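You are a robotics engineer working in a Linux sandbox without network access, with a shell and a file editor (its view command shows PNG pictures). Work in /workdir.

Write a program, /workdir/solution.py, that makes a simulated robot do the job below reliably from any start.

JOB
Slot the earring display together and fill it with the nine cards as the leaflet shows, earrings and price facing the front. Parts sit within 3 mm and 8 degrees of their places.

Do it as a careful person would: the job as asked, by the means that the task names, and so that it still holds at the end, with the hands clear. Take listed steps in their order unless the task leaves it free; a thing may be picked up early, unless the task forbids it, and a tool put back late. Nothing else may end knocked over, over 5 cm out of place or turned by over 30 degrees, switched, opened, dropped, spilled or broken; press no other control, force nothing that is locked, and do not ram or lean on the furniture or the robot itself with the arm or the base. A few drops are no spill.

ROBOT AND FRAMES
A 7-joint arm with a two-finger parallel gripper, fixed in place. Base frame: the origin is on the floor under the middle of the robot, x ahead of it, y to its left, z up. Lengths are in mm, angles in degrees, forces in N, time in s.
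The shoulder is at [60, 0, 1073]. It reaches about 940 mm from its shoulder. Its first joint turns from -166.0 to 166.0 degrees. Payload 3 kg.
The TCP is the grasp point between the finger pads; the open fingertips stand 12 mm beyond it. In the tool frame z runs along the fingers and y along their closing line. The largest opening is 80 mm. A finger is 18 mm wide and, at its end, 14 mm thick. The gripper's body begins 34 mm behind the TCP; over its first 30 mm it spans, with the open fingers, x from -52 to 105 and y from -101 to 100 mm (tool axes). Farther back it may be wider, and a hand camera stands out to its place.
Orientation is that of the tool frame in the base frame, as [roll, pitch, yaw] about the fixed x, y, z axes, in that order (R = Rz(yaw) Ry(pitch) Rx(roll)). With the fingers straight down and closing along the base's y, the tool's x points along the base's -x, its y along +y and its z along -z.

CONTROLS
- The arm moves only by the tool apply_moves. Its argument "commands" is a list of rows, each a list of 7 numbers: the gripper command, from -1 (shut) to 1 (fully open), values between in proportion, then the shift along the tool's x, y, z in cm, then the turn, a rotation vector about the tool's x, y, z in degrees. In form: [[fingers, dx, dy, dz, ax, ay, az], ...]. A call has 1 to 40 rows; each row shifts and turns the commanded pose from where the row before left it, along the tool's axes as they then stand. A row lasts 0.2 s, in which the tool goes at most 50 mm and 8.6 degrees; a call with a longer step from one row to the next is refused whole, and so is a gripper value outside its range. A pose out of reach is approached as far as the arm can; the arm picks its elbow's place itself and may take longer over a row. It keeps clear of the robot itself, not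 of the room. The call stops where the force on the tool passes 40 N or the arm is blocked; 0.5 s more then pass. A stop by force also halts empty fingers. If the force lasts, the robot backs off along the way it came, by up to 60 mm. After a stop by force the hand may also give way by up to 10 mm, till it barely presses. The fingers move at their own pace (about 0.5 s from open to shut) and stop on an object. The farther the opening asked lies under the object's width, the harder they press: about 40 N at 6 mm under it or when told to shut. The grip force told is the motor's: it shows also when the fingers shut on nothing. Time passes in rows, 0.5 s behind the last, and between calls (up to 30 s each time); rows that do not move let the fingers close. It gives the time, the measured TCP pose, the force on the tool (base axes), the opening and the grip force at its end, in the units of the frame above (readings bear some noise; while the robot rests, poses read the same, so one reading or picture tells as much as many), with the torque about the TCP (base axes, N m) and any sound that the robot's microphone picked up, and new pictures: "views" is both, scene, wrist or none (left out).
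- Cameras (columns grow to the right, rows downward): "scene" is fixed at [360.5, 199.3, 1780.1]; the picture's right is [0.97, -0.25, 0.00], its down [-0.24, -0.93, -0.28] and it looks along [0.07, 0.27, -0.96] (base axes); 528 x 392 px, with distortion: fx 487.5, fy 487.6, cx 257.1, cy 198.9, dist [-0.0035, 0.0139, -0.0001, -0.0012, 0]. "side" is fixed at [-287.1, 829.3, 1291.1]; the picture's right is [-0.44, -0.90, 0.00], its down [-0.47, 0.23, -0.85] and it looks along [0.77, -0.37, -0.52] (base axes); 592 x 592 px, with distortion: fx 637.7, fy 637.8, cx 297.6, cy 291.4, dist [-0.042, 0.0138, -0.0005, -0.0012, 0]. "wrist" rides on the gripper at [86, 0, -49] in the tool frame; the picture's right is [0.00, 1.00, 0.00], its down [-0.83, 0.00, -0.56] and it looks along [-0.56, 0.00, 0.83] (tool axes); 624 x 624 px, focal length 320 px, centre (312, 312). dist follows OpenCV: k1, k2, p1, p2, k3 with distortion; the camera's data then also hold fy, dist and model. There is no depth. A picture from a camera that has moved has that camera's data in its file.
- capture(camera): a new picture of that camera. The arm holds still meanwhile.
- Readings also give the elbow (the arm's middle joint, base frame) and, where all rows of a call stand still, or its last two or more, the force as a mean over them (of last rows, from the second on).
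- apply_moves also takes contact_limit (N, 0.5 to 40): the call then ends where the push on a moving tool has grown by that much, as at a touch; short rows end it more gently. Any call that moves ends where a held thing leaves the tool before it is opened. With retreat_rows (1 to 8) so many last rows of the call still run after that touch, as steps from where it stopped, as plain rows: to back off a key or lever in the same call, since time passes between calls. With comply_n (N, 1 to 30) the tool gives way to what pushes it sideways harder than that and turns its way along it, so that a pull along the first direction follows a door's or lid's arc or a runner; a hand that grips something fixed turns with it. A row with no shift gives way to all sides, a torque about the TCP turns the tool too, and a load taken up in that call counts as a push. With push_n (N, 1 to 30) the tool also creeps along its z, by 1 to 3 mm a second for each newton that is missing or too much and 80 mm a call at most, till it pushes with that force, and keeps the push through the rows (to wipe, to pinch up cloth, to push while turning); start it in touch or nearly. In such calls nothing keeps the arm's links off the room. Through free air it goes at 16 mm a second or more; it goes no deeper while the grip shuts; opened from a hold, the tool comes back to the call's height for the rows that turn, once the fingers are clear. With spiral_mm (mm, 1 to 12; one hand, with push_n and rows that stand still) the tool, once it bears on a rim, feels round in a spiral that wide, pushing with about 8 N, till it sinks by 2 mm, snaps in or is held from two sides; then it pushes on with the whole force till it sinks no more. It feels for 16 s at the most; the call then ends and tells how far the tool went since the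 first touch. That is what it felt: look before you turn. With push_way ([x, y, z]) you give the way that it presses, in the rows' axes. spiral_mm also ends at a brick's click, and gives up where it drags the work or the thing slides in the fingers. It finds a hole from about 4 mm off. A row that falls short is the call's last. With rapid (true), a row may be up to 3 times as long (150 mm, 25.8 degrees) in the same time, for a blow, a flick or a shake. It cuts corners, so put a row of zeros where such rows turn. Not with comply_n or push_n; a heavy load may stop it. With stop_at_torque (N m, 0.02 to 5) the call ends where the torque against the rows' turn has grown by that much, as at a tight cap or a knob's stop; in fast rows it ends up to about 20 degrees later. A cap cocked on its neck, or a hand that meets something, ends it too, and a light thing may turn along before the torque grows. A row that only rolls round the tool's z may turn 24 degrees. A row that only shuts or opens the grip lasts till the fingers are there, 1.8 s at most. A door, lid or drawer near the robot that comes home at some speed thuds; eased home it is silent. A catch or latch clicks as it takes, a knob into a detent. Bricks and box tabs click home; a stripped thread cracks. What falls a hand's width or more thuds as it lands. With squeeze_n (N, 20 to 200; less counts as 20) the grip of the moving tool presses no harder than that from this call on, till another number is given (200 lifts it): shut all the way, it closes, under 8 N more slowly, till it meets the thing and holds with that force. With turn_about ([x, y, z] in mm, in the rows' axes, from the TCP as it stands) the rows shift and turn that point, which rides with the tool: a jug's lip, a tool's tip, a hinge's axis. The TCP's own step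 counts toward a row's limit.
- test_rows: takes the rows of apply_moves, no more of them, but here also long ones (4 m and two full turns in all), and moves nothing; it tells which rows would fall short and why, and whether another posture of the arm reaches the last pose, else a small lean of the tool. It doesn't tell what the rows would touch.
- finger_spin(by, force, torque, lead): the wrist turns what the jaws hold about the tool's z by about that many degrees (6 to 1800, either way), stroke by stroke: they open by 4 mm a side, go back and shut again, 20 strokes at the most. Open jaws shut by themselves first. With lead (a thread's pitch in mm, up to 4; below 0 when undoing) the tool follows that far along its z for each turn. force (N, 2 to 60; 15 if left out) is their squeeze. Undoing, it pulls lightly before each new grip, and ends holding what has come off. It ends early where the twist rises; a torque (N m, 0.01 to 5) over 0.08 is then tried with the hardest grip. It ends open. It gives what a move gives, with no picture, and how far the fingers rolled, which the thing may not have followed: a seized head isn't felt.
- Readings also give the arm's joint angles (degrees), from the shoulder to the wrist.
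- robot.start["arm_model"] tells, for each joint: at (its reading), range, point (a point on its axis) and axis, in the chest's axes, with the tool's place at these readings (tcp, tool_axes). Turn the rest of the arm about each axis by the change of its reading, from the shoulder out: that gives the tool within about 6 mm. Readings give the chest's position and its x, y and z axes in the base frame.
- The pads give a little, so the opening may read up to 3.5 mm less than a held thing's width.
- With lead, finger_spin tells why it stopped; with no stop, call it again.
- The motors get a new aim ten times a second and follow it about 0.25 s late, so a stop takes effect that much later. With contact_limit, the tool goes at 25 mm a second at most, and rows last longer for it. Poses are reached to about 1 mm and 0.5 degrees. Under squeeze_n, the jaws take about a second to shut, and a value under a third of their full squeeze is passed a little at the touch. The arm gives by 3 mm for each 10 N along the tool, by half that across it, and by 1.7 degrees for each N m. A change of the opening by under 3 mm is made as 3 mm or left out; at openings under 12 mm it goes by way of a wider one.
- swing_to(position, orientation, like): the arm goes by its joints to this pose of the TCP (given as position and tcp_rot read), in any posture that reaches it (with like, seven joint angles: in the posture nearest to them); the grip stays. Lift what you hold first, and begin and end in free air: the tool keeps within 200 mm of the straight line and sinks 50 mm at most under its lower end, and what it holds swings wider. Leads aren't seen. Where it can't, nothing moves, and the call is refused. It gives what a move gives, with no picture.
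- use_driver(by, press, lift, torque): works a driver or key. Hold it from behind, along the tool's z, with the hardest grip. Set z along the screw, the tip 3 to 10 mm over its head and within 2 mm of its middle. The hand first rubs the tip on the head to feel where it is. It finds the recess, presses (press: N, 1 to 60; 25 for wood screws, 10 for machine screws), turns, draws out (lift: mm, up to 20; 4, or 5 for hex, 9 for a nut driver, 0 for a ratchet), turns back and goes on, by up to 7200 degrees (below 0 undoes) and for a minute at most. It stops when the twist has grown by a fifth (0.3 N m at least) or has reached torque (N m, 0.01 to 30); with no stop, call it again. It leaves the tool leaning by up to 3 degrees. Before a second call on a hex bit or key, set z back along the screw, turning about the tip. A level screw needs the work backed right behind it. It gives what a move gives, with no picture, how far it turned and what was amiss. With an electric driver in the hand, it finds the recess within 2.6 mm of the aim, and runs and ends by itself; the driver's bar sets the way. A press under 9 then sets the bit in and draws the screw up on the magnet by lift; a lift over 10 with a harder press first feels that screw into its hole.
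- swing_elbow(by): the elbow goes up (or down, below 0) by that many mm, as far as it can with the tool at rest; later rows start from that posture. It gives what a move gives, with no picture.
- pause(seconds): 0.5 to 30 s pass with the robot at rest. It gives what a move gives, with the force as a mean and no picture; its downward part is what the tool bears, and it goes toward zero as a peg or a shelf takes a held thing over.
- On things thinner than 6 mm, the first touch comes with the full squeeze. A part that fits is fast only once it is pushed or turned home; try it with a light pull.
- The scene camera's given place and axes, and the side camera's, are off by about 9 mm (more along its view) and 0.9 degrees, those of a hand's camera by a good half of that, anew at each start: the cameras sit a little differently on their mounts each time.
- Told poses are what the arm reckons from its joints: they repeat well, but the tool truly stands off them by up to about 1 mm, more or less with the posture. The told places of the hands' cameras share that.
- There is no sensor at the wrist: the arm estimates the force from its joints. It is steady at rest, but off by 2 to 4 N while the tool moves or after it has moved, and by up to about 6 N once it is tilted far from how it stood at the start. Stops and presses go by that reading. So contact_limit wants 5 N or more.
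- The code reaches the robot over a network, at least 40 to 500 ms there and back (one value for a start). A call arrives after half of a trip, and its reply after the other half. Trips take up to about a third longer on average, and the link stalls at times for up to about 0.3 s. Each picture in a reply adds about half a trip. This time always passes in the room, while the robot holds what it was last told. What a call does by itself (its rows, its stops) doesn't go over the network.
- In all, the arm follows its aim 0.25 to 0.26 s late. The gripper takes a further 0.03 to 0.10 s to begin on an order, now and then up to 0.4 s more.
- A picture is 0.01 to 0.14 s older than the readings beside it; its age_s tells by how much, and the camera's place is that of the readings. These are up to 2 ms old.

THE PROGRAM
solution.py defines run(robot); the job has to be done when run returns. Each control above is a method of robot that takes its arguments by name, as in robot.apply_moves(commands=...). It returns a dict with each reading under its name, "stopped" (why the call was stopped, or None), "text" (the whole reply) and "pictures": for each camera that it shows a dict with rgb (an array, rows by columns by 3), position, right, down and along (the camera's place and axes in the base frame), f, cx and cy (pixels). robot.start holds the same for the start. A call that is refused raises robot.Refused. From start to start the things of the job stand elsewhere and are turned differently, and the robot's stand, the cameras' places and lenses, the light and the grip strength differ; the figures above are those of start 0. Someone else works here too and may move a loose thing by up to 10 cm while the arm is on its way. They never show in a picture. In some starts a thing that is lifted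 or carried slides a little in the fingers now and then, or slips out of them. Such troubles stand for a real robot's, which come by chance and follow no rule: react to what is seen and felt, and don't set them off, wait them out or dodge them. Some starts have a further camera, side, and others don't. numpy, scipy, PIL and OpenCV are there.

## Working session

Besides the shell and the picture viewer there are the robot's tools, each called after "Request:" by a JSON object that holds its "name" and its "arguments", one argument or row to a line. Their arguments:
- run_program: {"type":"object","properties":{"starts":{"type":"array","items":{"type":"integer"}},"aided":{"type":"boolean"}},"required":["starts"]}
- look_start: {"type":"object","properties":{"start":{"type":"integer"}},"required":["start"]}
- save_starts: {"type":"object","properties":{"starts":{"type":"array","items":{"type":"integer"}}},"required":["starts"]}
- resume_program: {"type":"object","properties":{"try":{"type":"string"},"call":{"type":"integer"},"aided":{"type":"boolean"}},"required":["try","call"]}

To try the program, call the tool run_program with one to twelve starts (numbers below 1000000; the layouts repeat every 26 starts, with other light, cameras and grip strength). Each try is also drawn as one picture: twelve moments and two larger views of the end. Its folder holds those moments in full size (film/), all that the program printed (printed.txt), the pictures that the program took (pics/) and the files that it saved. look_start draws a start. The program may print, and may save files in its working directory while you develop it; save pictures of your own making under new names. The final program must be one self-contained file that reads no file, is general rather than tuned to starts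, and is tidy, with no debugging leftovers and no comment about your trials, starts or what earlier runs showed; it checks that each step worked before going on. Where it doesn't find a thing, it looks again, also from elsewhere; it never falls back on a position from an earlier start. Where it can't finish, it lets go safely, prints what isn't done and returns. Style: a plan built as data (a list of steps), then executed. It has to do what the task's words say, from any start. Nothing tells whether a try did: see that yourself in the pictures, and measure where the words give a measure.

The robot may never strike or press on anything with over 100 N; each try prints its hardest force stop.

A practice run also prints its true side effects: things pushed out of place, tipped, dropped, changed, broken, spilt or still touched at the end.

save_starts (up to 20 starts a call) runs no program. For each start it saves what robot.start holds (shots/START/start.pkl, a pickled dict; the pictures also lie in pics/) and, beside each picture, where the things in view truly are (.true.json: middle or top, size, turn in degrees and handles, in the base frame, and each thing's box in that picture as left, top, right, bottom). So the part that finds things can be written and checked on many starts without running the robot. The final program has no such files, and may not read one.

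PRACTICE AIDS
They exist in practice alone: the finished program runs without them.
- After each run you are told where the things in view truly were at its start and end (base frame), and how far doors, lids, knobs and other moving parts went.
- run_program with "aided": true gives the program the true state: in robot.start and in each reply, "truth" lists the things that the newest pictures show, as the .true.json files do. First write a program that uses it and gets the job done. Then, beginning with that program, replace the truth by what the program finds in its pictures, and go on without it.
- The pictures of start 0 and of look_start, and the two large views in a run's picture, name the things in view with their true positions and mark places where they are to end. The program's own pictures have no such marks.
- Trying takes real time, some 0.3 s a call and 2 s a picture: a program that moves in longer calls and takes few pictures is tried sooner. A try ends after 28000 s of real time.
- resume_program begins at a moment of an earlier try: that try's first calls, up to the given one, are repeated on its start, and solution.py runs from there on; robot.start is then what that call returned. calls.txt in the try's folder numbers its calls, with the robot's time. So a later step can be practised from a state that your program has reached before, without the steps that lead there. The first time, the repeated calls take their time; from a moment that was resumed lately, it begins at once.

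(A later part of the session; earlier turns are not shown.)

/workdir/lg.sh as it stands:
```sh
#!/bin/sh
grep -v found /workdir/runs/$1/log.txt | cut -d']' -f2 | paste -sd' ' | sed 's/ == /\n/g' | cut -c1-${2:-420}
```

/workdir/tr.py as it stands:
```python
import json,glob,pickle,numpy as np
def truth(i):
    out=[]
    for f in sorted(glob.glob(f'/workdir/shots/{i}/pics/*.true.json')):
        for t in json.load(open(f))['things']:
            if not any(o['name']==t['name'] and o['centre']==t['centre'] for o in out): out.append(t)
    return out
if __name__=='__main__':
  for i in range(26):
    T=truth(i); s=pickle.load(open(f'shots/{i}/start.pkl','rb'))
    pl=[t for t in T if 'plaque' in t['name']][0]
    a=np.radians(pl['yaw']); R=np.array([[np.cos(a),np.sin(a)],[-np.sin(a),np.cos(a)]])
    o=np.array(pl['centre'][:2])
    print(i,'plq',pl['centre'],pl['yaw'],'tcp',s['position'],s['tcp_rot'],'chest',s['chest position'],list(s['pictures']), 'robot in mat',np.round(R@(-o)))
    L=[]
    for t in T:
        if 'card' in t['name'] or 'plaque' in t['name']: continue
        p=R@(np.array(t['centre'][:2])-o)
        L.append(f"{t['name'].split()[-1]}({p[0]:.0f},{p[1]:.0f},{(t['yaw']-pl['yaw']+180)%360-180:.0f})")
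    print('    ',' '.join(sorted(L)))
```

```bash
cd /workdir && cat dev/common.py dev/v.py dev/plan_all.py dev/c5.py dev/tr.py 2>/dev/null; ls; ls runs; ls runs/011_start11 | head -30
```

```text
import sys,pickle,time,glob,os
_src=''.join(open('/workdir/src/'+f).read() for f in ('a_geom.py','b_vision.py'))
exec(_src)
np.set_printoptions(precision=2,suppress=True,linewidth=160)
def load(run,n,mount=None):
    d=pickle.load(open(f'/workdir/runs/{run}/s{n:03d}.pkl','rb'))
    s=Shot(d['pic'],d['tool'],d['gap'],d['mount'] if mount is None else mount); s.d=d
    return s
def overlay(shot,things,others=None,scale=2,crop=None,colour=(0,255,0),pts=True):
    im=cv2.resize(shot.rgb,None,fx=scale,fy=scale,interpolation=cv2.INTER_CUBIC)
    for t in things:
        oth=[o.solid for o in things if o is not t] if others is None else others
        local,pix,across,found,outline=shot.match(t,oth,2.5)
        if not len(local): continue
        p=shot.project(apply(t.T,local))
        for q,f,m in zip(p,found,pix):
            ok=f and norm(q-m)<1.2
            cv2.circle(im,tuple(np.rint(((q+.5)*scale-.5)*16).astype(int)),max(12,scale*6),colour if ok else (255,0,0),-1,cv2.LINE_AA,4)
    if crop is not None:
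        c=shot.project(np.array(crop[0],float)); r=crop[1]
        x0,y0=np.clip(np.rint(c-r),0,624-2*r).astype(int)
        im=im[y0*scale:(y0+2*r)*scale,x0*scale:(x0+2*r)*scale]
    return np.ascontiguousarray(im[::-1,::-1])
def sheet(ims,cols,out='/workdir/v1.png'):
    from PIL import Image
    ims=list(ims)
    while len(ims)%cols: ims.append(ims[0]*0)
    Image.fromarray(np.vstack([np.hstack(ims[i:i+cols]) for i in range(0,len(ims),cols)])).save(out)
def recal(run):
    f=f'/workdir/runs/{run}/cal2.pkl'
    if os.path.exists(f): return pickle.load(open(f,'rb'))
    D,_=pickle.load(open(f'/workdir/runs/{run}/cal.pkl','rb'))
    shots=[load(run,n,np.eye(4)) for n in range(1,7)]
    D=shift(*D[:3,3])@spin(z=heading(D[:3,0]))
    firsts=[]
    for s in shots:
        ranked=rank(BASE,[s],[spin(z=heading(D[:3,0])+a) for a in span(1.5,1.5)],apply(D,grid(span(21,3),span(21,3),span(21,3))))
        fits=[fit(Thing(BASE,T),[s],[],(10,10,10,1.5,1.5,3),reaches=(8,6,4,2.5,2)) for T in islice(distinct(ranked,BASE,4),3)]
        firsts.append(max(fits,key=lambda t:t.quality))
    base=fit(Thing(BASE,D),shots,[],(10,10,10,1,1,3),reaches=(2.5,3,2,2),mount_sigmas=(5,5,5,.6,.6,.6),firsts=firsts)
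    pickle.dump((base.T,shots[0].mount),open(f,'wb'))
    return base.T,shots[0].mount
SH={s.name:s for s in (BASE,SIDE,RAIL,CONE,PLAQUE,*CARDS.values())}
def things_of(s):
    st=s.d['state']
    T=[Thing(SH[n],T,r) for n,T,r in st['loose']]+[Thing(SH[n],T) for n,T in st['placed'].values()]
    if st['held']: T.append(Thing(SH[st['held'][0]],s.tool@st['held'][1]))
    return T
def nearest(s,name,p=None):
    p=s.tool[:3,3] if p is None else p
    return min((t for t in things_of(s) if name in t.shape.name),key=lambda t:norm(t.middle-p))
exec(open('/workdir/dev/common.py').read())
# usage: v.py run cols scale radius n:name ...
run=sys.argv[1]; cols,scale,rad=map(int,sys.argv[2:5]); ims=[]
for a in sys.argv[5:]:
    n,_,name=a.partition(':'); s=load(run,int(n)); T=things_of(s)
    if name=='-': ims.append(overlay(s,[],scale=scale)); continue
    if not name: ims.append(overlay(s,T,scale=scale)); continue
    t=things_of(s)[-1] if name=='held' else nearest(s,name)
    ims.append(overlay(s,[t],[o.solid for o in T if norm(o.T-t.T)>1e-6],scale,(t.middle,rad)))
sheet(ims,cols)
import sys
exec(''.join(open('/workdir/src/'+f).read() for f in ('a_geom.py','b_vision.py','c_arm.py','d_job.py')))
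def note(*a): pass
sys.path.insert(0,'/workdir'); from tr import truth
import pickle,time
def trayof(i):
    pl=[t for t in truth(i) if 'plaque' in t['name']][0]
    return shift(*pl['centre'][:2],759)@spin(z=pl['yaw'])@shift(-275,55,0)
class R: pass
def mock(i,cones=None):
    r=R(); r.start=pickle.load(open(f'/workdir/shots/{i}/start.pkl','rb')); j=Job(r); D=j.tray=trayof(i)
    j.placed['base']=Thing(BASE,D)
    j.fixtures=[(D,np.array([box(TRAY_X,TRAY_Y,(-50,0)),box(900,(-155,600),(-50,-TABLE_DROP))])),(D@shift(0,144,0)@spin(x=-30),box(218,(0,20),(-12,420))[None])]
    j.loose=[Thing(SIDE,D@shift(-275,y,0),True) for y in (50,95)]+[Thing(PLAQUE,D@shift(275,-55,0),True)]
    j.loose+=[Thing(c,D@shift(x,y,0)@spin(x=5.4),True) for c,x in zip(CARDS.values(),(199.5,275,350.5)) for y in (-5,45,95)]
    j.fixtures+=[(t.T,t.shape.holder[None]) for t in j.loose]
    j.loose+=[Thing(RAIL,D@shift(-272,y,0)) for y in (-90,-45,0)]
    j.loose+=[Thing(CONE,D@T) for T in (cones or [shift(x,-110,0) for x in (180,280)])]
    return j
if __name__=='__main__':
  for i in map(int,sys.argv[1:]):
    j=mock(i); o=[]; t0=time.time()
    for step in PLAN:
        try: part,g=j.choose(step)
        except Mishap as e:
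            o.append('FAIL '+step.name); j.loose.remove([t for t in j.loose if t.shape is step.shape][0]); j.placed[step.name]=Thing(step.shape,j.placed[step.support].T@step.seat); continue
        G=inv(part.T)@g; pitch=np.degrees(np.arcsin(G[2,0])); room=j.room(g,step.shape.width+step.shape.slack,part)
        j.loose.remove(part); tool=j.seatings(step,inv(G))[0][1]; r2=j.room(tool,step.shape.width+step.shape.slack)
        if abs(pitch)>1 or spare_reach(g)<18: o.append('%s: x%.0f p%.0f y%.0f sp%.0f r%.0f/%.0f'%(step.name.replace(' card of the',''),G[0,3],pitch,heading(G[:3,0]),spare_reach(g),room,r2))
        j.placed[step.name]=Thing(step.shape,tool@inv(G)@spin(x=4.5*(step.shape.width<2)))
    print(i,'%.0fs'%(time.time()-t0),' | '.join(o))
exec(open('/workdir/dev/common.py').read())
def enhance(s,sig=1.5):
    img=np.log(cv2.GaussianBlur(s.rgb.astype(np.float32),(0,0),sig)+25)
    table=cv2.erode(s.mask('brown').astype(np.uint8),np.ones((9,9)))>0
    g=np.concatenate([cv2.Sobel(img,cv2.CV_32F,*d)[table]/8 for d in ((1,0),(0,1))])
    for k in range(3):
        C=g.T@g/len(g); W=np.linalg.cholesky(inv(C))
        g=g[norm(g@W,axis=1)<4]
    return (img@W).astype(np.float32)
ims=[]
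for n in (11,12):
  row=[];row2=[]
  for st in (13,17,18,22,23,25):
    run=f'007_start{st}'; D,m=recal(run)
    s=load(run,n,m)
    c={13:(410,-100,10),17:(450,-20,0),18:(452,11,0),22:(415,111,10),23:(455,17,0),25:(445,-55,0)}[st]
    for sig,r in ((1.0,row),(1.6,row2)):
        e=enhance(s,sig)
        mag=np.sqrt(sum((cv2.Sobel(e,cv2.CV_32F,*d)/8)**2 for d in ((1,0),(0,1))).sum(2))
        v=np.clip(mag*25,0,255).astype(np.uint8); keep=s.rgb
        s.rgb=np.dstack([v,v,v])
        r.append(overlay(s,[],scale=2,crop=(apply(D,c),78))); s.rgb=keep
  ims+=row+row2
sheet(ims,6)
__pycache__
build.sh
dev
lg.sh
m1.png
m2.png
pics
runs
shots
solution.py
src
start0
tr.py
v1.png
v2.png
003_start0
004_start0
005_start0
006_start0
007_start10
007_start13
007_start17
007_start18
007_start20
007_start22
007_start23
007_start25
008_start0
009_start0
010_start0
010_start1
011_start1
011_start11
011_start2
011_start3
calls.txt
film
film.png
log.txt
pics
printed.txt
replies.txt
s001.pkl
s002.pkl
s003.pkl
s004.pkl
s005.pkl
s006.pkl
s007.pkl
s008.pkl
s009.pkl
s010.pkl
s011.pkl
s012.pkl
s013.pkl
s014.pkl
s015.pkl
s016.pkl
s017.pkl
s018.pkl
s019.pkl
s020.pkl
s021.pkl
s022.pkl
s023.pkl
```

```bash
cd /workdir && ./lg.sh 011_start1 400; echo; echo ======; grep found runs/011_start11/log.txt; ./lg.sh 011_start11 400 | tail -8
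```

```text
 base (411.5 525.9 759.3) (0.0 0.1 -45.1) 0.96 (5.1 -3.8 2.0) 
left side  grasp (44.0 0.0 84.0) 0.00  look (-274.7 49.2 0.1) (-0.1 0.0 -0.1) 0.94  grip 5.80 (0.1 0.4 -0.0)  in hand (0.4 -1.6 0.5) (0.7 -0.1 0.1) 0.93  support (-0.1 -0.3 -0.0) (-0.1 0.1 -0.0) 1.00  in (0.0 0.0) True (-0.1 0.2 -0.7) (0.1 0.0 -0.1)  check (-0.0 0.1 -0.9) (0.0 -0.0 -0.1) 0.90 
right side  grasp (31.6 0.0 73.8) 15.00  look (-274.4 93.6 -0.6) (-0.1 0.0 -0.2) 0.80  grip 6.00 (-0.3 -0.2 -0.4)  in hand (0.3 -0.3 1.2) (-0.0 0.9 0.1) 0.96  support (-0.0 0.2 0.3) (-0.2 0.0 -0.0) 0.97  in (0.0 0.0) True (-0.6 -0.3 -0.7) (-0.3 0.2 0.2)  check (-0.2 0.2 -0.6) (0.1 -0.1 0.1) 0.86 
front rail  grasp (0.0 0.0 16.0) 0.00  look (-271.5 -90.9 0.3) (0.0 -0.1 1.0) 1.00  grip 21.60 (0.6 -0.1 0.2)  in hand (0.3 -0.1 0.2) (0.0 -0.1 0.2) 0.90  support (0.4 -0.0 0.1) (-0.1 0.0 -0.0) 0.98  in (0.0 0.0) True (-0.4 0.6 -0.3) (-0.1 -0.0 -0.2)  check (0.1 0.7 -0.0) (0.0 -0.1 -0.1) 0.99 
middle rail  grasp (-0.0 0.0 16.0) 0.00  look (-271.3 -45.7 0.4) (0.0 -0.1 -1.0) 1.00  grip 21.60 (0.5 -0.8 0.1)  in hand (-0.1 -0.6 -0.1) (-0.1 -0.3 0.3) 0.96  support (-0.1 0.1 0.1) (0.1 0.0 -0.0) 0.98  in (0.0 0.0) True (0.2 0.4 0.1) (0.2 0.1 0.1)  check (0.1 -0.0 0.3) (0.2 -0.1 0.2) 1.00 
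top rail  grasp (0.0 0.0 16.0) 0.00  look (-271.8 -0.8 0.3) (0.1 -0.1 0.0) 1.00  grip 21.60 (0.1 -0.1 0.0)  in hand (-0.5 -0.2 0.5) (-0.0 -0.2 -0.1) 0.97  support (-0.6 -0.0 -0.0) (0.0 0.0 0.0) 0.96  in (0.0 0.0) True (0.1 -0.0 -0.2) (0.2 0.0 0.1)  check (0.6 -0.2 0.3) (0.1 -0.1 0.1) 0.98 
left cone  grasp (-0.0 0.0 18.0) 0.08  look (180.5 -107.2 -0.4) (-0.0 0.0 -0.0) 0.96  grip 24.20 (-0.1 -0.1 -0.3)  in hand (-0.9 0.5 -0.3) (-0.2 -0.3 0.0) 0.93  support (0.4 -0.4 -0.2) (-0.1 -0.1 0.0) 1.00  in (0.0 0.0) True (0.5 0.0 -0.4) (0.1 0.0 0.1)  check (0.1 -0.1 -0.2) (-0.2 0.1 -0.0) 0.89 
right cone  grasp (0.0 -0.0 18.0) 0.01  look (225.3 -110.0 -0.3) (0.0 -0.1 0.0) 1.00  grip 24.20 (-0.6 0.0 0.3)  in hand (-0.7 0.7 0.4) (0.0 -0.3 0.0) 0.96  support (0.2 0.2 -0.3) (-0.1 -0.1 -0.1) 0.99  in (0.0 0.0) True (-0.1 0.9 -0.7) (0.1 -0.1 -0.0)  check (-0.6 0.3 -0.5) (0.0 0.2 -0.0) 0.86 
plaque  grasp (-0.0 0.0 40.0) 0.00  look (275.4 -54.3 0.0) (0.9 0.0 -0.1) 1.00  grip 3.00 (-0.3 0.7 -0.8)  in hand (1.0 -0.3 -0.7) (-0.1 0.2 -0.0) 0.98  support (0.3 0.0 -0.0) (0.0 -0.0 -0.1) 1.00  in (0.0 0.0) True (0.2 0.5 0.3) (0.3 -0.3 -0.0)  check (-0.3 -0.1 -0.0) (0.5 -0.0 -0.2) 1.00 
pink card of the front row  grasp (-0.0 0.0 73.0) 0.00  look (199.9 -4.6 -0.1) (5.2 0.0 -0.1) 1.00  grip 0.70 (0.3 -0.2 -0.3)  in hand (-0.0 -0.1 -0.0) (-0.2 0.0 -0.1) 0.98  support (-0.6 -0.7 0.3) (0.0 0.0 0.1) 1.00  in (0.0 0.0) True (0.1 0.9 -0.8) (-0.1 -0.1 -0.0)  check (-0.6 -0.1 2.3) (4.3 -0.2 0.0) 0.60 
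teal card of the front row  grasp (-0.0 -0.0 73.0) 0.00  look (275.8 -4.7 -0.3) (5.1 0.0 -0.3) 1.00  grip 0.70 (-0.2 0.1 -0.1)  in hand (-0.0 -0.2 -0.0) (0.0 -0.0 0.1) 0.99  support (-0.5 -0.7 0.4) (0.0 0.0 0.1) 1.00  in (0.0 0.0) True (0.2 0.5 -0.7) (-0.1 -0.1 -0.2)  check (-0.5 -0.2 0.6) (-4.6 0.0 -0.0) 0.13 
black card of the front row  grasp (-0.0 0.0 73.0) 0.00  look (349.4 -4.3 0.2) (4.8 0.0 0.2) 0.98  grip 0.70 (0.4 -0.1 0.6)  in hand (0.0 0.0 0.0) (-0.1 0.0 -0.0) 0.88  support (-0.6 -0.6 0.4) (0.0 -0.0 0.0) 1.00  in (0.0 0.0) True (-0.8 0.0 -0.7) (-0.1 0.0 -0.1)  check (0.4 -0.9 -0.5) (3.0 0.4 0.1) 0.29 
pink card of the middle row  grasp (-0.0 0.0 73.0) 0.00  look (203.3 38.9 0.3) (0.9 0.0 -0.2) 0.67  grip 0.90 (-0.8 -1.2 -0.6)  in hand (-0.0 -0.1 -0.0) (0.1 -0.0 0.7) 0.84  support (-0.1 -0.1 0.4) (-0.0 -0.0 -0.0) 1.00  in (0.0 0.0) False (-0.7 1.3 9.8) (0.2 0.2 0.2)  in (1.5 0.0) False (2.1 0.2 8.9) (0.0 -0.1 -0.2)  in (-1.5 0.0) False (-2.3 0.3 10.0) (0.0 0.0 -0.1)  in (0.0 1.2) False (-0.3 2.3
teal card of the middle row  grasp (-0.0 -0.0 73.0) 0.00  look (275.5 44.6 -0.0) (4.8 0.0 -0.2) 1.00  grip 0.70 (0.3 0.4 0.1)  in hand (0.0 0.1 0.0) (-0.0 0.0 -0.3) 0.94  support (0.6 -1.1 0.2) (0.0 0.1 -0.2) 1.00  in (0.0 0.0) True (0.0 0.8 -0.7) (-0.1 -0.1 -0.1)  check (-0.4 0.1 2.0) (3.8 -0.1 -0.1) 0.74 
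black card of the middle row  grasp (-0.0 0.0 73.0) 0.00  look (350.8 44.3 -0.3) (5.1 0.0 -0.3) 1.00  grip 0.70 (-0.1 0.2 0.4)  in hand (-0.0 0.1 -0.0) (0.0 -0.0 0.3) 0.97  support (-0.0 -0.9 0.3) (0.0 0.0 -0.4) 0.98  in (0.0 0.0) True (0.5 -0.2 -1.3) (0.2 -0.1 0.0)  check (-0.2 0.3 1.4) (4.1 -0.1 0.0) 0.61 
pink card of the top row  grasp (0.0 0.0 73.0) 0.00  look (200.2 93.6 -0.0) (5.2 -0.0 -0.3) 0.98  grip 0.70 (-0.1 0.5 -0.9)  in hand (0.0 0.0 0.0) (-0.1 -0.0 -0.1) 0.96  support (0.1 -1.1 0.2) (0.0 0.0 -0.2) 0.98  in (0.0 0.0) False (-0.8 1.6 7.7) (0.2 0.5 -0.1)  in (1.5 0.0) True (1.2 0.3 -0.5) (0.2 -0.1 0.3)  check (0.1 0.4 1.8) (4.1 -0.1 -0.0) 0.79 
teal card of the top row  grasp (-0.0 0.0 73.0) 0.00  look (275.3 93.5 -0.1) (5.1 0.0 -0.3) 1.00  grip 0.70 (-0.4 0.0 0.1)  in hand (0.1 -0.0 0.0) (-0.1 0.0 -0.4) 0.81  support (0.7 -1.5 0.2) (-0.0 0.0 -0.5) 1.00  in (0.0 0.0) True (-0.7 0.1 -0.5) (0.0 -0.1 0.1)  check (-0.3 -1.4 1.5) (2.5 0.2 0.7) 0.70 
black card of the top row  grasp (0.0 -0.0 73.0) 0.00  look (348.9 93.9 0.1) (5.3 0.0 0.3) 0.66  grip 0.70 (0.1 0.2 1.0)  in hand (0.0 -0.1 0.0) (0.1 -0.0 0.2) 0.88  support (0.6 -1.9 0.0) (0.0 0.0 -0.6) 0.93  in (0.0 0.0) False (-0.3 1.0 9.2) (0.0 -0.4 -0.0)  in (1.5 0.0) False (1.5 1.0 9.3) (0.0 -0.1 -0.1)  in (-1.5 0.0) True (-2.0 -0.0 -0.3) (0.1 -0.2 0.5)  check (0.1 -0.6 -0.7) (2.6 0.2 0.1) 0

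======
[s7 c15] found side (-274.9 49.7 0.1) 0.84
[s7 c15] found side (-275.0 94.8 -0.0) 0.75
[s7 c15] found rail (-271.8 -90.4 0.2) 1.00
[s7 c15] found rail (-271.8 -45.4 0.3) 0.99
[s7 c15] found rail (-271.8 -0.5 0.3) 0.98
[s8 c17] found pink card (199.9 44.3 0.2) 1.00
[s8 c17] found pink card (200.0 -5.0 0.2) 1.00
[s8 c17] found pink card (199.7 94.9 0.1) 0.98
[s8 c17] found teal card (275.1 -4.6 0.0) 1.00
[s8 c17] found teal card (275.0 45.0 0.1) 0.99
[s8 c17] found teal card (275.1 95.2 -0.1) 0.88
[s8 c17] found black card (350.0 45.2 -0.1) 0.95
[s8 c17] found black card (349.2 -5.1 -0.0) 0.88
[s8 c17] found black card (350.9 96.8 -0.2) 0.84
[s8 c17] found plaque (275.0 -54.0 -0.0) 0.95
[s8 c17] found cone (292.0 -86.5 0.1) 1.00
[s8 c17] found cone (126.1 -117.4 -0.1) 0.98
[s33 c180] found pink card (199.7 -4.9 0.1) 1.00
[s33 c180] found pink card (199.6 92.8 0.1) 0.96
[s33 c180] found pink card (331.4 109.7 -0.1) 0.57
[s33 c180] found teal card (274.7 92.9 -0.1) 0.99
[s33 c180] found teal card (274.8 -4.8 0.1) 0.97
[s33 c180] found teal card (275.0 48.5 -0.1) 0.98
[s33 c180] found black card (349.5 44.8 0.1) 0.98
[s33 c180] found black card (348.0 -6.7 -0.1) 0.92
[s33 c180] found black card (349.9 94.7 0.1) 0.88
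plaque  grasp (0.0 0.0 40.0) 0.00  look (275.2 -54.3 0.0) (1.1 0.0 0.1) 1.00  grip 2.80 (-0.5 -0.8 -0.6)  in hand (0.1 0.6 0.1) (-0.6 0.4 0.1) 0.96  support (-0.0 -0.2 -0.0) (0.0 0.0 0.0) 1.00  in (0.0 0.0) False (0.6 0.4 8.1) (-0.1 -0.0 -0.1)  in (1.5 0.0) False (1.2 0.6 8.6) (-0.1 -0.1 -0.1)  in (-1.5 0.0) False (1.1 0.3 4.0) (-0.1 0.4 -0.1)  in (0.0 1.2) True (-0.0 0.8 -0.4) (0.1 -0.5 -0.0)  ch
pink card of the front row  grasp (-0.0 0.0 73.0) 0.00  look (199.9 -4.5 0.0) (5.2 -0.0 -0.0) 1.00  grip 0.70 (0.2 -0.0 -0.2)  in hand (0.1 0.1 0.0) (-0.0 0.0 0.7) 1.00  support (0.4 -0.6 0.7) (0.0 0.0 -0.1) 1.00  in (0.0 0.0) True (-0.5 -0.2 -1.0) (0.1 0.1 -0.1)  check (-0.6 -0.4 2.4) (4.1 -0.2 0.2) 0.61 
teal card of the front row  grasp (0.0 0.0 73.0) 0.00  look (275.0 -5.4 -0.0) (5.4 0.0 -0.2) 1.00  grip 0.70 (0.1 0.1 0.2)  in hand (-0.0 0.1 -0.0) (0.1 -0.0 0.5) 0.97  support (-0.3 -0.7 0.5) (0.0 0.0 -0.0) 1.00  in (0.0 0.0) True (-0.6 0.4 -1.1) (-0.1 0.1 0.0)  check (-0.5 0.2 2.6) (4.1 -0.3 0.2) 0.60 
black card of the front row  grasp (-0.0 -0.0 73.0) 0.00  look (350.2 -5.6 -0.2) (5.3 0.0 -0.1) 0.75  grip 0.70 (-0.1 0.1 -0.1)  in hand (0.0 0.2 0.0) (-0.1 -0.0 -0.1) 0.92  support (-0.0 -0.5 0.2) (-0.0 -0.0 0.1) 1.00  in (0.0 0.0) True (0.4 0.8 -1.0) (0.4 0.1 0.3)  check (-0.1 0.2 1.5) (4.1 -0.1 0.0) 0.57 
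pink card of the middle row  grasp (-1.6 0.0 72.8) 15.00  look (200.0 93.3 0.1) (5.0 -0.0 -0.2) 0.97  grip 0.70 (-0.4 0.3 0.1)  in hand (-0.0 0.2 -0.0) (-0.0 -0.0 0.2) 0.89  support (-0.5 -0.9 -0.1) (0.0 -0.2 -0.2) 1.00  in (0.0 0.0) True (0.2 0.8 -1.0) (0.2 -0.1 -0.2)  check (-0.3 -0.2 1.5) (3.7 -0.1 0.1) 0.59 
teal card of the middle row  grasp (-0.0 -0.0 73.0) 0.00  look (274.2 46.5 -0.3) (7.3 -0.0 -0.1) 0.82  grip 0.70 (-0.2 0.3 -0.0)  in hand (0.0 -0.0 0.0) (0.1 0.0 0.3) 1.00  support (0.2 -1.7 -0.1) (0.0 0.0 -0.3) 1.00  in (0.0 0.0) True (-0.4 0.9 -1.1) (-0.1 0.1 -0.1)  check (-0.3 0.2 2.4) (4.1 -0.2 0.1) 0.61 
black card of the middle row  grasp (-2.1 -0.0 72.6) 20.00  look (350.1 44.6 0.1) (7.0 0.0 0.3) 0.51  grip 0.70 (-0.0 0.9 0.4)  in hand (0.1 0.3 0.0) (-0.0 0.0 0.0) 0.93  support (-0.7 -1.6 0.1) (0.0 0.0 -0.3) 0.98  in (0.0 0.0) True (-0.4 0.3 -1.0) (-0.0 0.3 -0.2)  check (-0.1 0.2 1.4) (3.8 -0.2 0.1) 0.53 
pink card of the top row
```

```bash
cd /workdir && python3 dev/v.py 011_start1 4 3 70 36:pink 39:teal 42:black 45:pink 43:pink 44:held 58:black 59:held; cat runs/011_start1/log.txt | grep -n "check\|look\|in hand" | sed -n 25,52p
```

```text
94:[s34 c154] look (199.9 -4.6 -0.1) (5.2 0.0 -0.1) 1.00
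96:[s35 c160] in hand (-0.0 -0.1 -0.0) (-0.2 0.0 -0.1) 0.98
99:[s36 c167] check (-0.6 -0.1 2.3) (4.3 -0.2 0.0) 0.60
102:[s37 c169] look (275.8 -4.7 -0.3) (5.1 0.0 -0.3) 1.00
104:[s38 c175] in hand (-0.0 -0.2 -0.0) (0.0 -0.0 0.1) 0.99
107:[s39 c185] check (-0.5 -0.2 0.6) (-4.6 0.0 -0.0) 0.13
110:[s40 c187] look (349.4 -4.3 0.2) (4.8 0.0 0.2) 0.98
112:[s41 c193] in hand (0.0 0.0 0.0) (-0.1 0.0 -0.0) 0.88
115:[s42 c200] check (0.4 -0.9 -0.5) (3.0 0.4 0.1) 0.29
118:[s43 c202] look (203.3 38.9 0.3) (0.9 0.0 -0.2) 0.67
120:[s44 c208] in hand (-0.0 -0.1 -0.0) (0.1 -0.0 0.7) 0.84
128:[s45 c246] check (-0.4 -1.5 0.8) (2.4 0.3 0.1) 0.32
131:[s46 c248] look (275.5 44.6 -0.0) (4.8 0.0 -0.2) 1.00
133:[s47 c256] in hand (0.0 0.1 0.0) (-0.0 0.0 -0.3) 0.94
136:[s48 c263] check (-0.4 0.1 2.0) (3.8 -0.1 -0.1) 0.74
139:[s49 c265] look (350.8 44.3 -0.3) (5.1 0.0 -0.3) 1.00
141:[s50 c272] in hand (-0.0 0.1 -0.0) (0.0 -0.0 0.3) 0.97
144:[s51 c279] check (-0.2 0.3 1.4) (4.1 -0.1 0.0) 0.61
147:[s52 c281] look (200.2 93.6 -0.0) (5.2 -0.0 -0.3) 0.98
149:[s53 c287] in hand (0.0 0.0 0.0) (-0.1 -0.0 -0.1) 0.96
153:[s54 c304] check (0.1 0.4 1.8) (4.1 -0.1 -0.0) 0.79
156:[s55 c306] look (275.3 93.5 -0.1) (5.1 0.0 -0.3) 1.00
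158:[s56 c314] in hand (0.1 -0.0 0.0) (-0.1 0.0 -0.4) 0.81
161:[s57 c324] check (-0.3 -1.4 1.5) (2.5 0.2 0.7) 0.70
164:[s58 c326] look (348.9 93.9 0.1) (5.3 0.0 0.3) 0.66
166:[s59 c332] in hand (0.0 -0.1 0.0) (0.1 -0.0 0.2) 0.88
171:[s60 c351] check (0.1 -0.6 -0.7) (2.6 0.2 0.1) 0.25
```

View /workdir/v1.png

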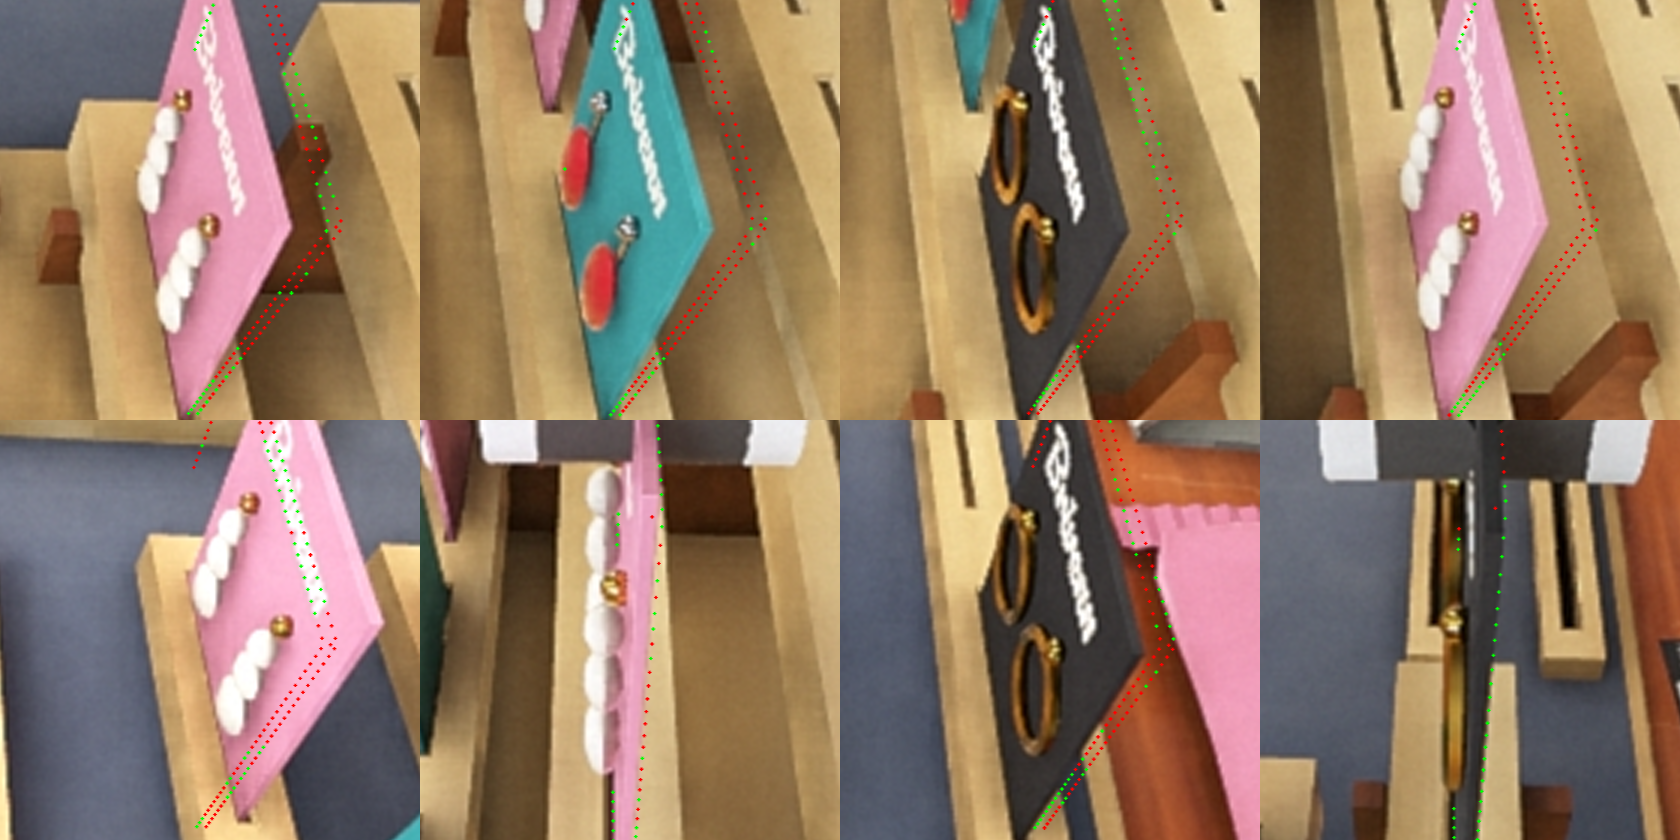

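```bash
cd /workdir && cat tr.py; python3 -c "
from tr import truth
for t in truth(10): print(t)
" | cut -c1-330; nproc; free -g | head -2; du -sh runs; df -h . | tail -1; tail -3 runs/011_start1/replies.txt | cut -c1-900
```

```text
import json,glob,pickle,numpy as np
def truth(i):
    out=[]
    for f in sorted(glob.glob(f'/workdir/shots/{i}/pics/*.true.json')):
        for t in json.load(open(f))['things']:
            if not any(o['name']==t['name'] and o['centre']==t['centre'] for o in out): out.append(t)
    return out
if __name__=='__main__':
  for i in range(26):
    T=truth(i); s=pickle.load(open(f'shots/{i}/start.pkl','rb'))
    pl=[t for t in T if 'plaque' in t['name']][0]
    a=np.radians(pl['yaw']); R=np.array([[np.cos(a),np.sin(a)],[-np.sin(a),np.cos(a)]])
    o=np.array(pl['centre'][:2])
    print(i,'plq',pl['centre'],pl['yaw'],'tcp',s['position'],s['tcp_rot'],'chest',s['chest position'],list(s['pictures']), 'robot in mat',np.round(R@(-o)))
    L=[]
    for t in T:
        if 'card' in t['name'] or 'plaque' in t['name']: continue
        p=R@(np.array(t['centre'][:2])-o)
        L.append(f"{t['name'].split()[-1]}({p[0]:.0f},{p[1]:.0f},{(t['yaw']-pl['yaw']+180)%360-180:.0f})")
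    print('    ',' '.join(sorted(L)))
{'name': 'stepped side', 'centre': [288.0, 578.0, 805.0], 'size': [6.0, 120.0, 92.0], 'yaw': -135.0, 'tilt': 0, 'foot_top_z': [759.0, 851.0], 'box': [338, 156, 374, 186]}
{'name': 'stepped side', 'centre': [320.0, 610.0, 805.0], 'size': [6.0, 120.0, 92.0], 'yaw': -135.0, 'tilt': 0, 'foot_top_z': [759.0, 851.0], 'box': [348, 168, 385, 198]}
{'name': 'slotted rail', 'centre': [192.0, 477.0, 769.0], 'size': [230.0, 22.0, 20.0], 'yaw': -44.0, 'tilt': 0, 'foot_top_z': [759.0, 779.0], 'box': [288, 107, 357, 157]}
{'name': 'pink display card', 'centre': [582.0, 202.0, 795.0], 'size': [52.0, 5.0, 72.0], 'yaw': -45.0, 'tilt': 3, 'foot_top_z': [759.0, 831.0], 'box': [192, 251, 212, 267]}
{'name': 'teal display card', 'centre': [636.0, 148.0, 795.0], 'size': [52.0, 5.0, 72.0], 'yaw': -45.0, 'tilt': 3, 'foot_top_z': [759.0, 831.0], 'box': [168, 269, 189, 284]}
{'name': 'black display card', 'centre': [689.0, 95.0, 795.0], 'size': [52.0, 5.0, 72.0], 'yaw': -45.0, 'tilt': 3, 'foot_top_z': [759.0, 831.0], 'box': [143, 288, 166, 303]}
{'name': 'slotted rail', 'centre': [223.0, 509.0, 769.0], 'size': [230.0, 22.0, 20.0], 'yaw': -46.0, 'tilt': 0, 'foot_top_z': [759.0, 779.0], 'box': [309, 119, 367, 164]}
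{'name': 'teal display card', 'centre': [671.0, 183.0, 795.0], 'size': [52.0, 5.0, 72.0], 'yaw': -45.0, 'tilt': 3, 'foot_top_z': [759.0, 831.0], 'box': [180, 285, 201, 300]}
{'name': 'black display card', 'centre': [725.0, 130.0, 795.0], 'size': [52.0, 5.0, 72.0], 'yaw': -45.0, 'tilt': 3, 'foot_top_z': [759.0, 831.0], 'box': [155, 304, 176, 319]}
{'name': 'pink display card', 'centre': [618.0, 237.0, 795.0], 'size': [52.0, 5.0, 72.0], 'yaw': -45.0, 'tilt': 3, 'foot_top_z': [759.0, 831.0], 'box': [204, 267, 223, 283]}
{'name': 'slotted rail', 'centre': [255.0, 541.0, 769.0], 'size': [230.0, 22.0, 20.0], 'yaw': -45.0, 'tilt': 0, 'foot_top_z': [759.0, 779.0], 'box': [309, 131, 377, 187]}
{'name': 'black display card', 'centre': [760.0, 165.0, 795.0], 'size': [52.0, 5.0, 72.0], 'yaw': -45.0, 'tilt': 3, 'foot_top_z': [759.0, 831.0], 'box': [166, 320, 188, 334]}
{'name': 'pink display card', 'centre': [653.0, 272.0, 795.0], 'size': [52.0, 5.0, 72.0], 'yaw': -45.0, 'tilt': 3, 'foot_top_z': [759.0, 831.0], 'box': [216, 282, 235, 298]}
{'name': 'teal display card', 'centre': [707.0, 219.0, 795.0], 'size': [52.0, 5.0, 72.0], 'yaw': -45.0, 'tilt': 3, 'foot_top_z': [759.0, 831.0], 'box': [191, 301, 211, 316]}
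{'name': 'price plaque', 'centre': [603.0, 115.0, 776.0], 'size': [110.0, 4.0, 34.0], 'yaw': -45.0, 'tilt': 0, 'foot_top_z': [759.0, 793.0], 'box': [151, 250, 187, 277]}
{'name': 'ring cone', 'centre': [817.0, 88.0, 763.0], 'size': [25.0, 25.0, 50.0], 'yaw': -129.0, 'tilt': 88, 'foot_top_z': [745.0, 780.0], 'box': [137, 335, 156, 353]}
2
               total        used        free      shared  buff/cache   available
Mem:               3           0           3           0           0           3
803M	runs
/dev/vda        252G  2.3G   79G   3% /
c349 t: 534.5 | position: [397.3, 611.2, 946.0] | tcp_rot: [-179.8, 0.0, -44.9] | wrist_force: [-1.1, 0.5, -1.0] | ft_torque: [-0.02, 0.1, -0.14] | finger_gap: 16.8 | grasp_force: 0.0 | joint angles: [37.0, 37.2, 30.2, 89.0, -20.7, 59.2, -62.3] | elbow: [232.9, 182.1, 1281.9] | joints allow a turn about the tool's z of: [200.0, -160.0] | chest position: [0.1, -0.1, 1072.9] | chest axes: [[1.0, 0.0, 0.0], [0.0, 1.0, 0.0], [0.0, 0.0, 1.0]]
c350 t: 535.9 | position: [363.8, 575.7, 976.6] | tcp_rot: [179.9, 0.2, -45.5] | wrist_force: [-0.3, 1.4, 1.0] | ft_torque: [-0.3, -0.05, 0.15] | finger_gap: 16.8 | grasp_force: 0.1 | joint angles: [33.1, 26.8, 33.1, 100.8, -16.8, 57.4, -62.0] | elbow: [206.0, 149.0, 1324.1] | joints allow a turn about the tool's z of: [190.0, -170.0] | chest position: [0.1, -0.1, 1072.9] | chest axes: [[1.0, 0.0, 0.0], [0.0, 1.0, 0.0], [0.0, 0.0, 1.0]]
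c352 t: 541.1 | position: [325.8, 442.1, 989.6] | tcp_rot: [-180.0, 15.0, -135.1] | wrist_force: [0.0, 1.3, 2.2] | ft_torque: [-0.25, 0.12, 0.06] | finger_gap: 16.8 | grasp_force: 0.0 | joint angles: [29.1, -5.1, 30.5, 141.8, -2.5, 28.1, 17.0] | elbow: [76.9, 57.0, 1394.0] | joints allow a turn about the tool's z of: [100.0, -230.0] | chest position: [0.1, -0.1, 1072.9] | chest axes: [[1.0, 0.0, 0.0], [0.0, 1.0, 0.0], [0.0, 0.0, 1.0]]
```

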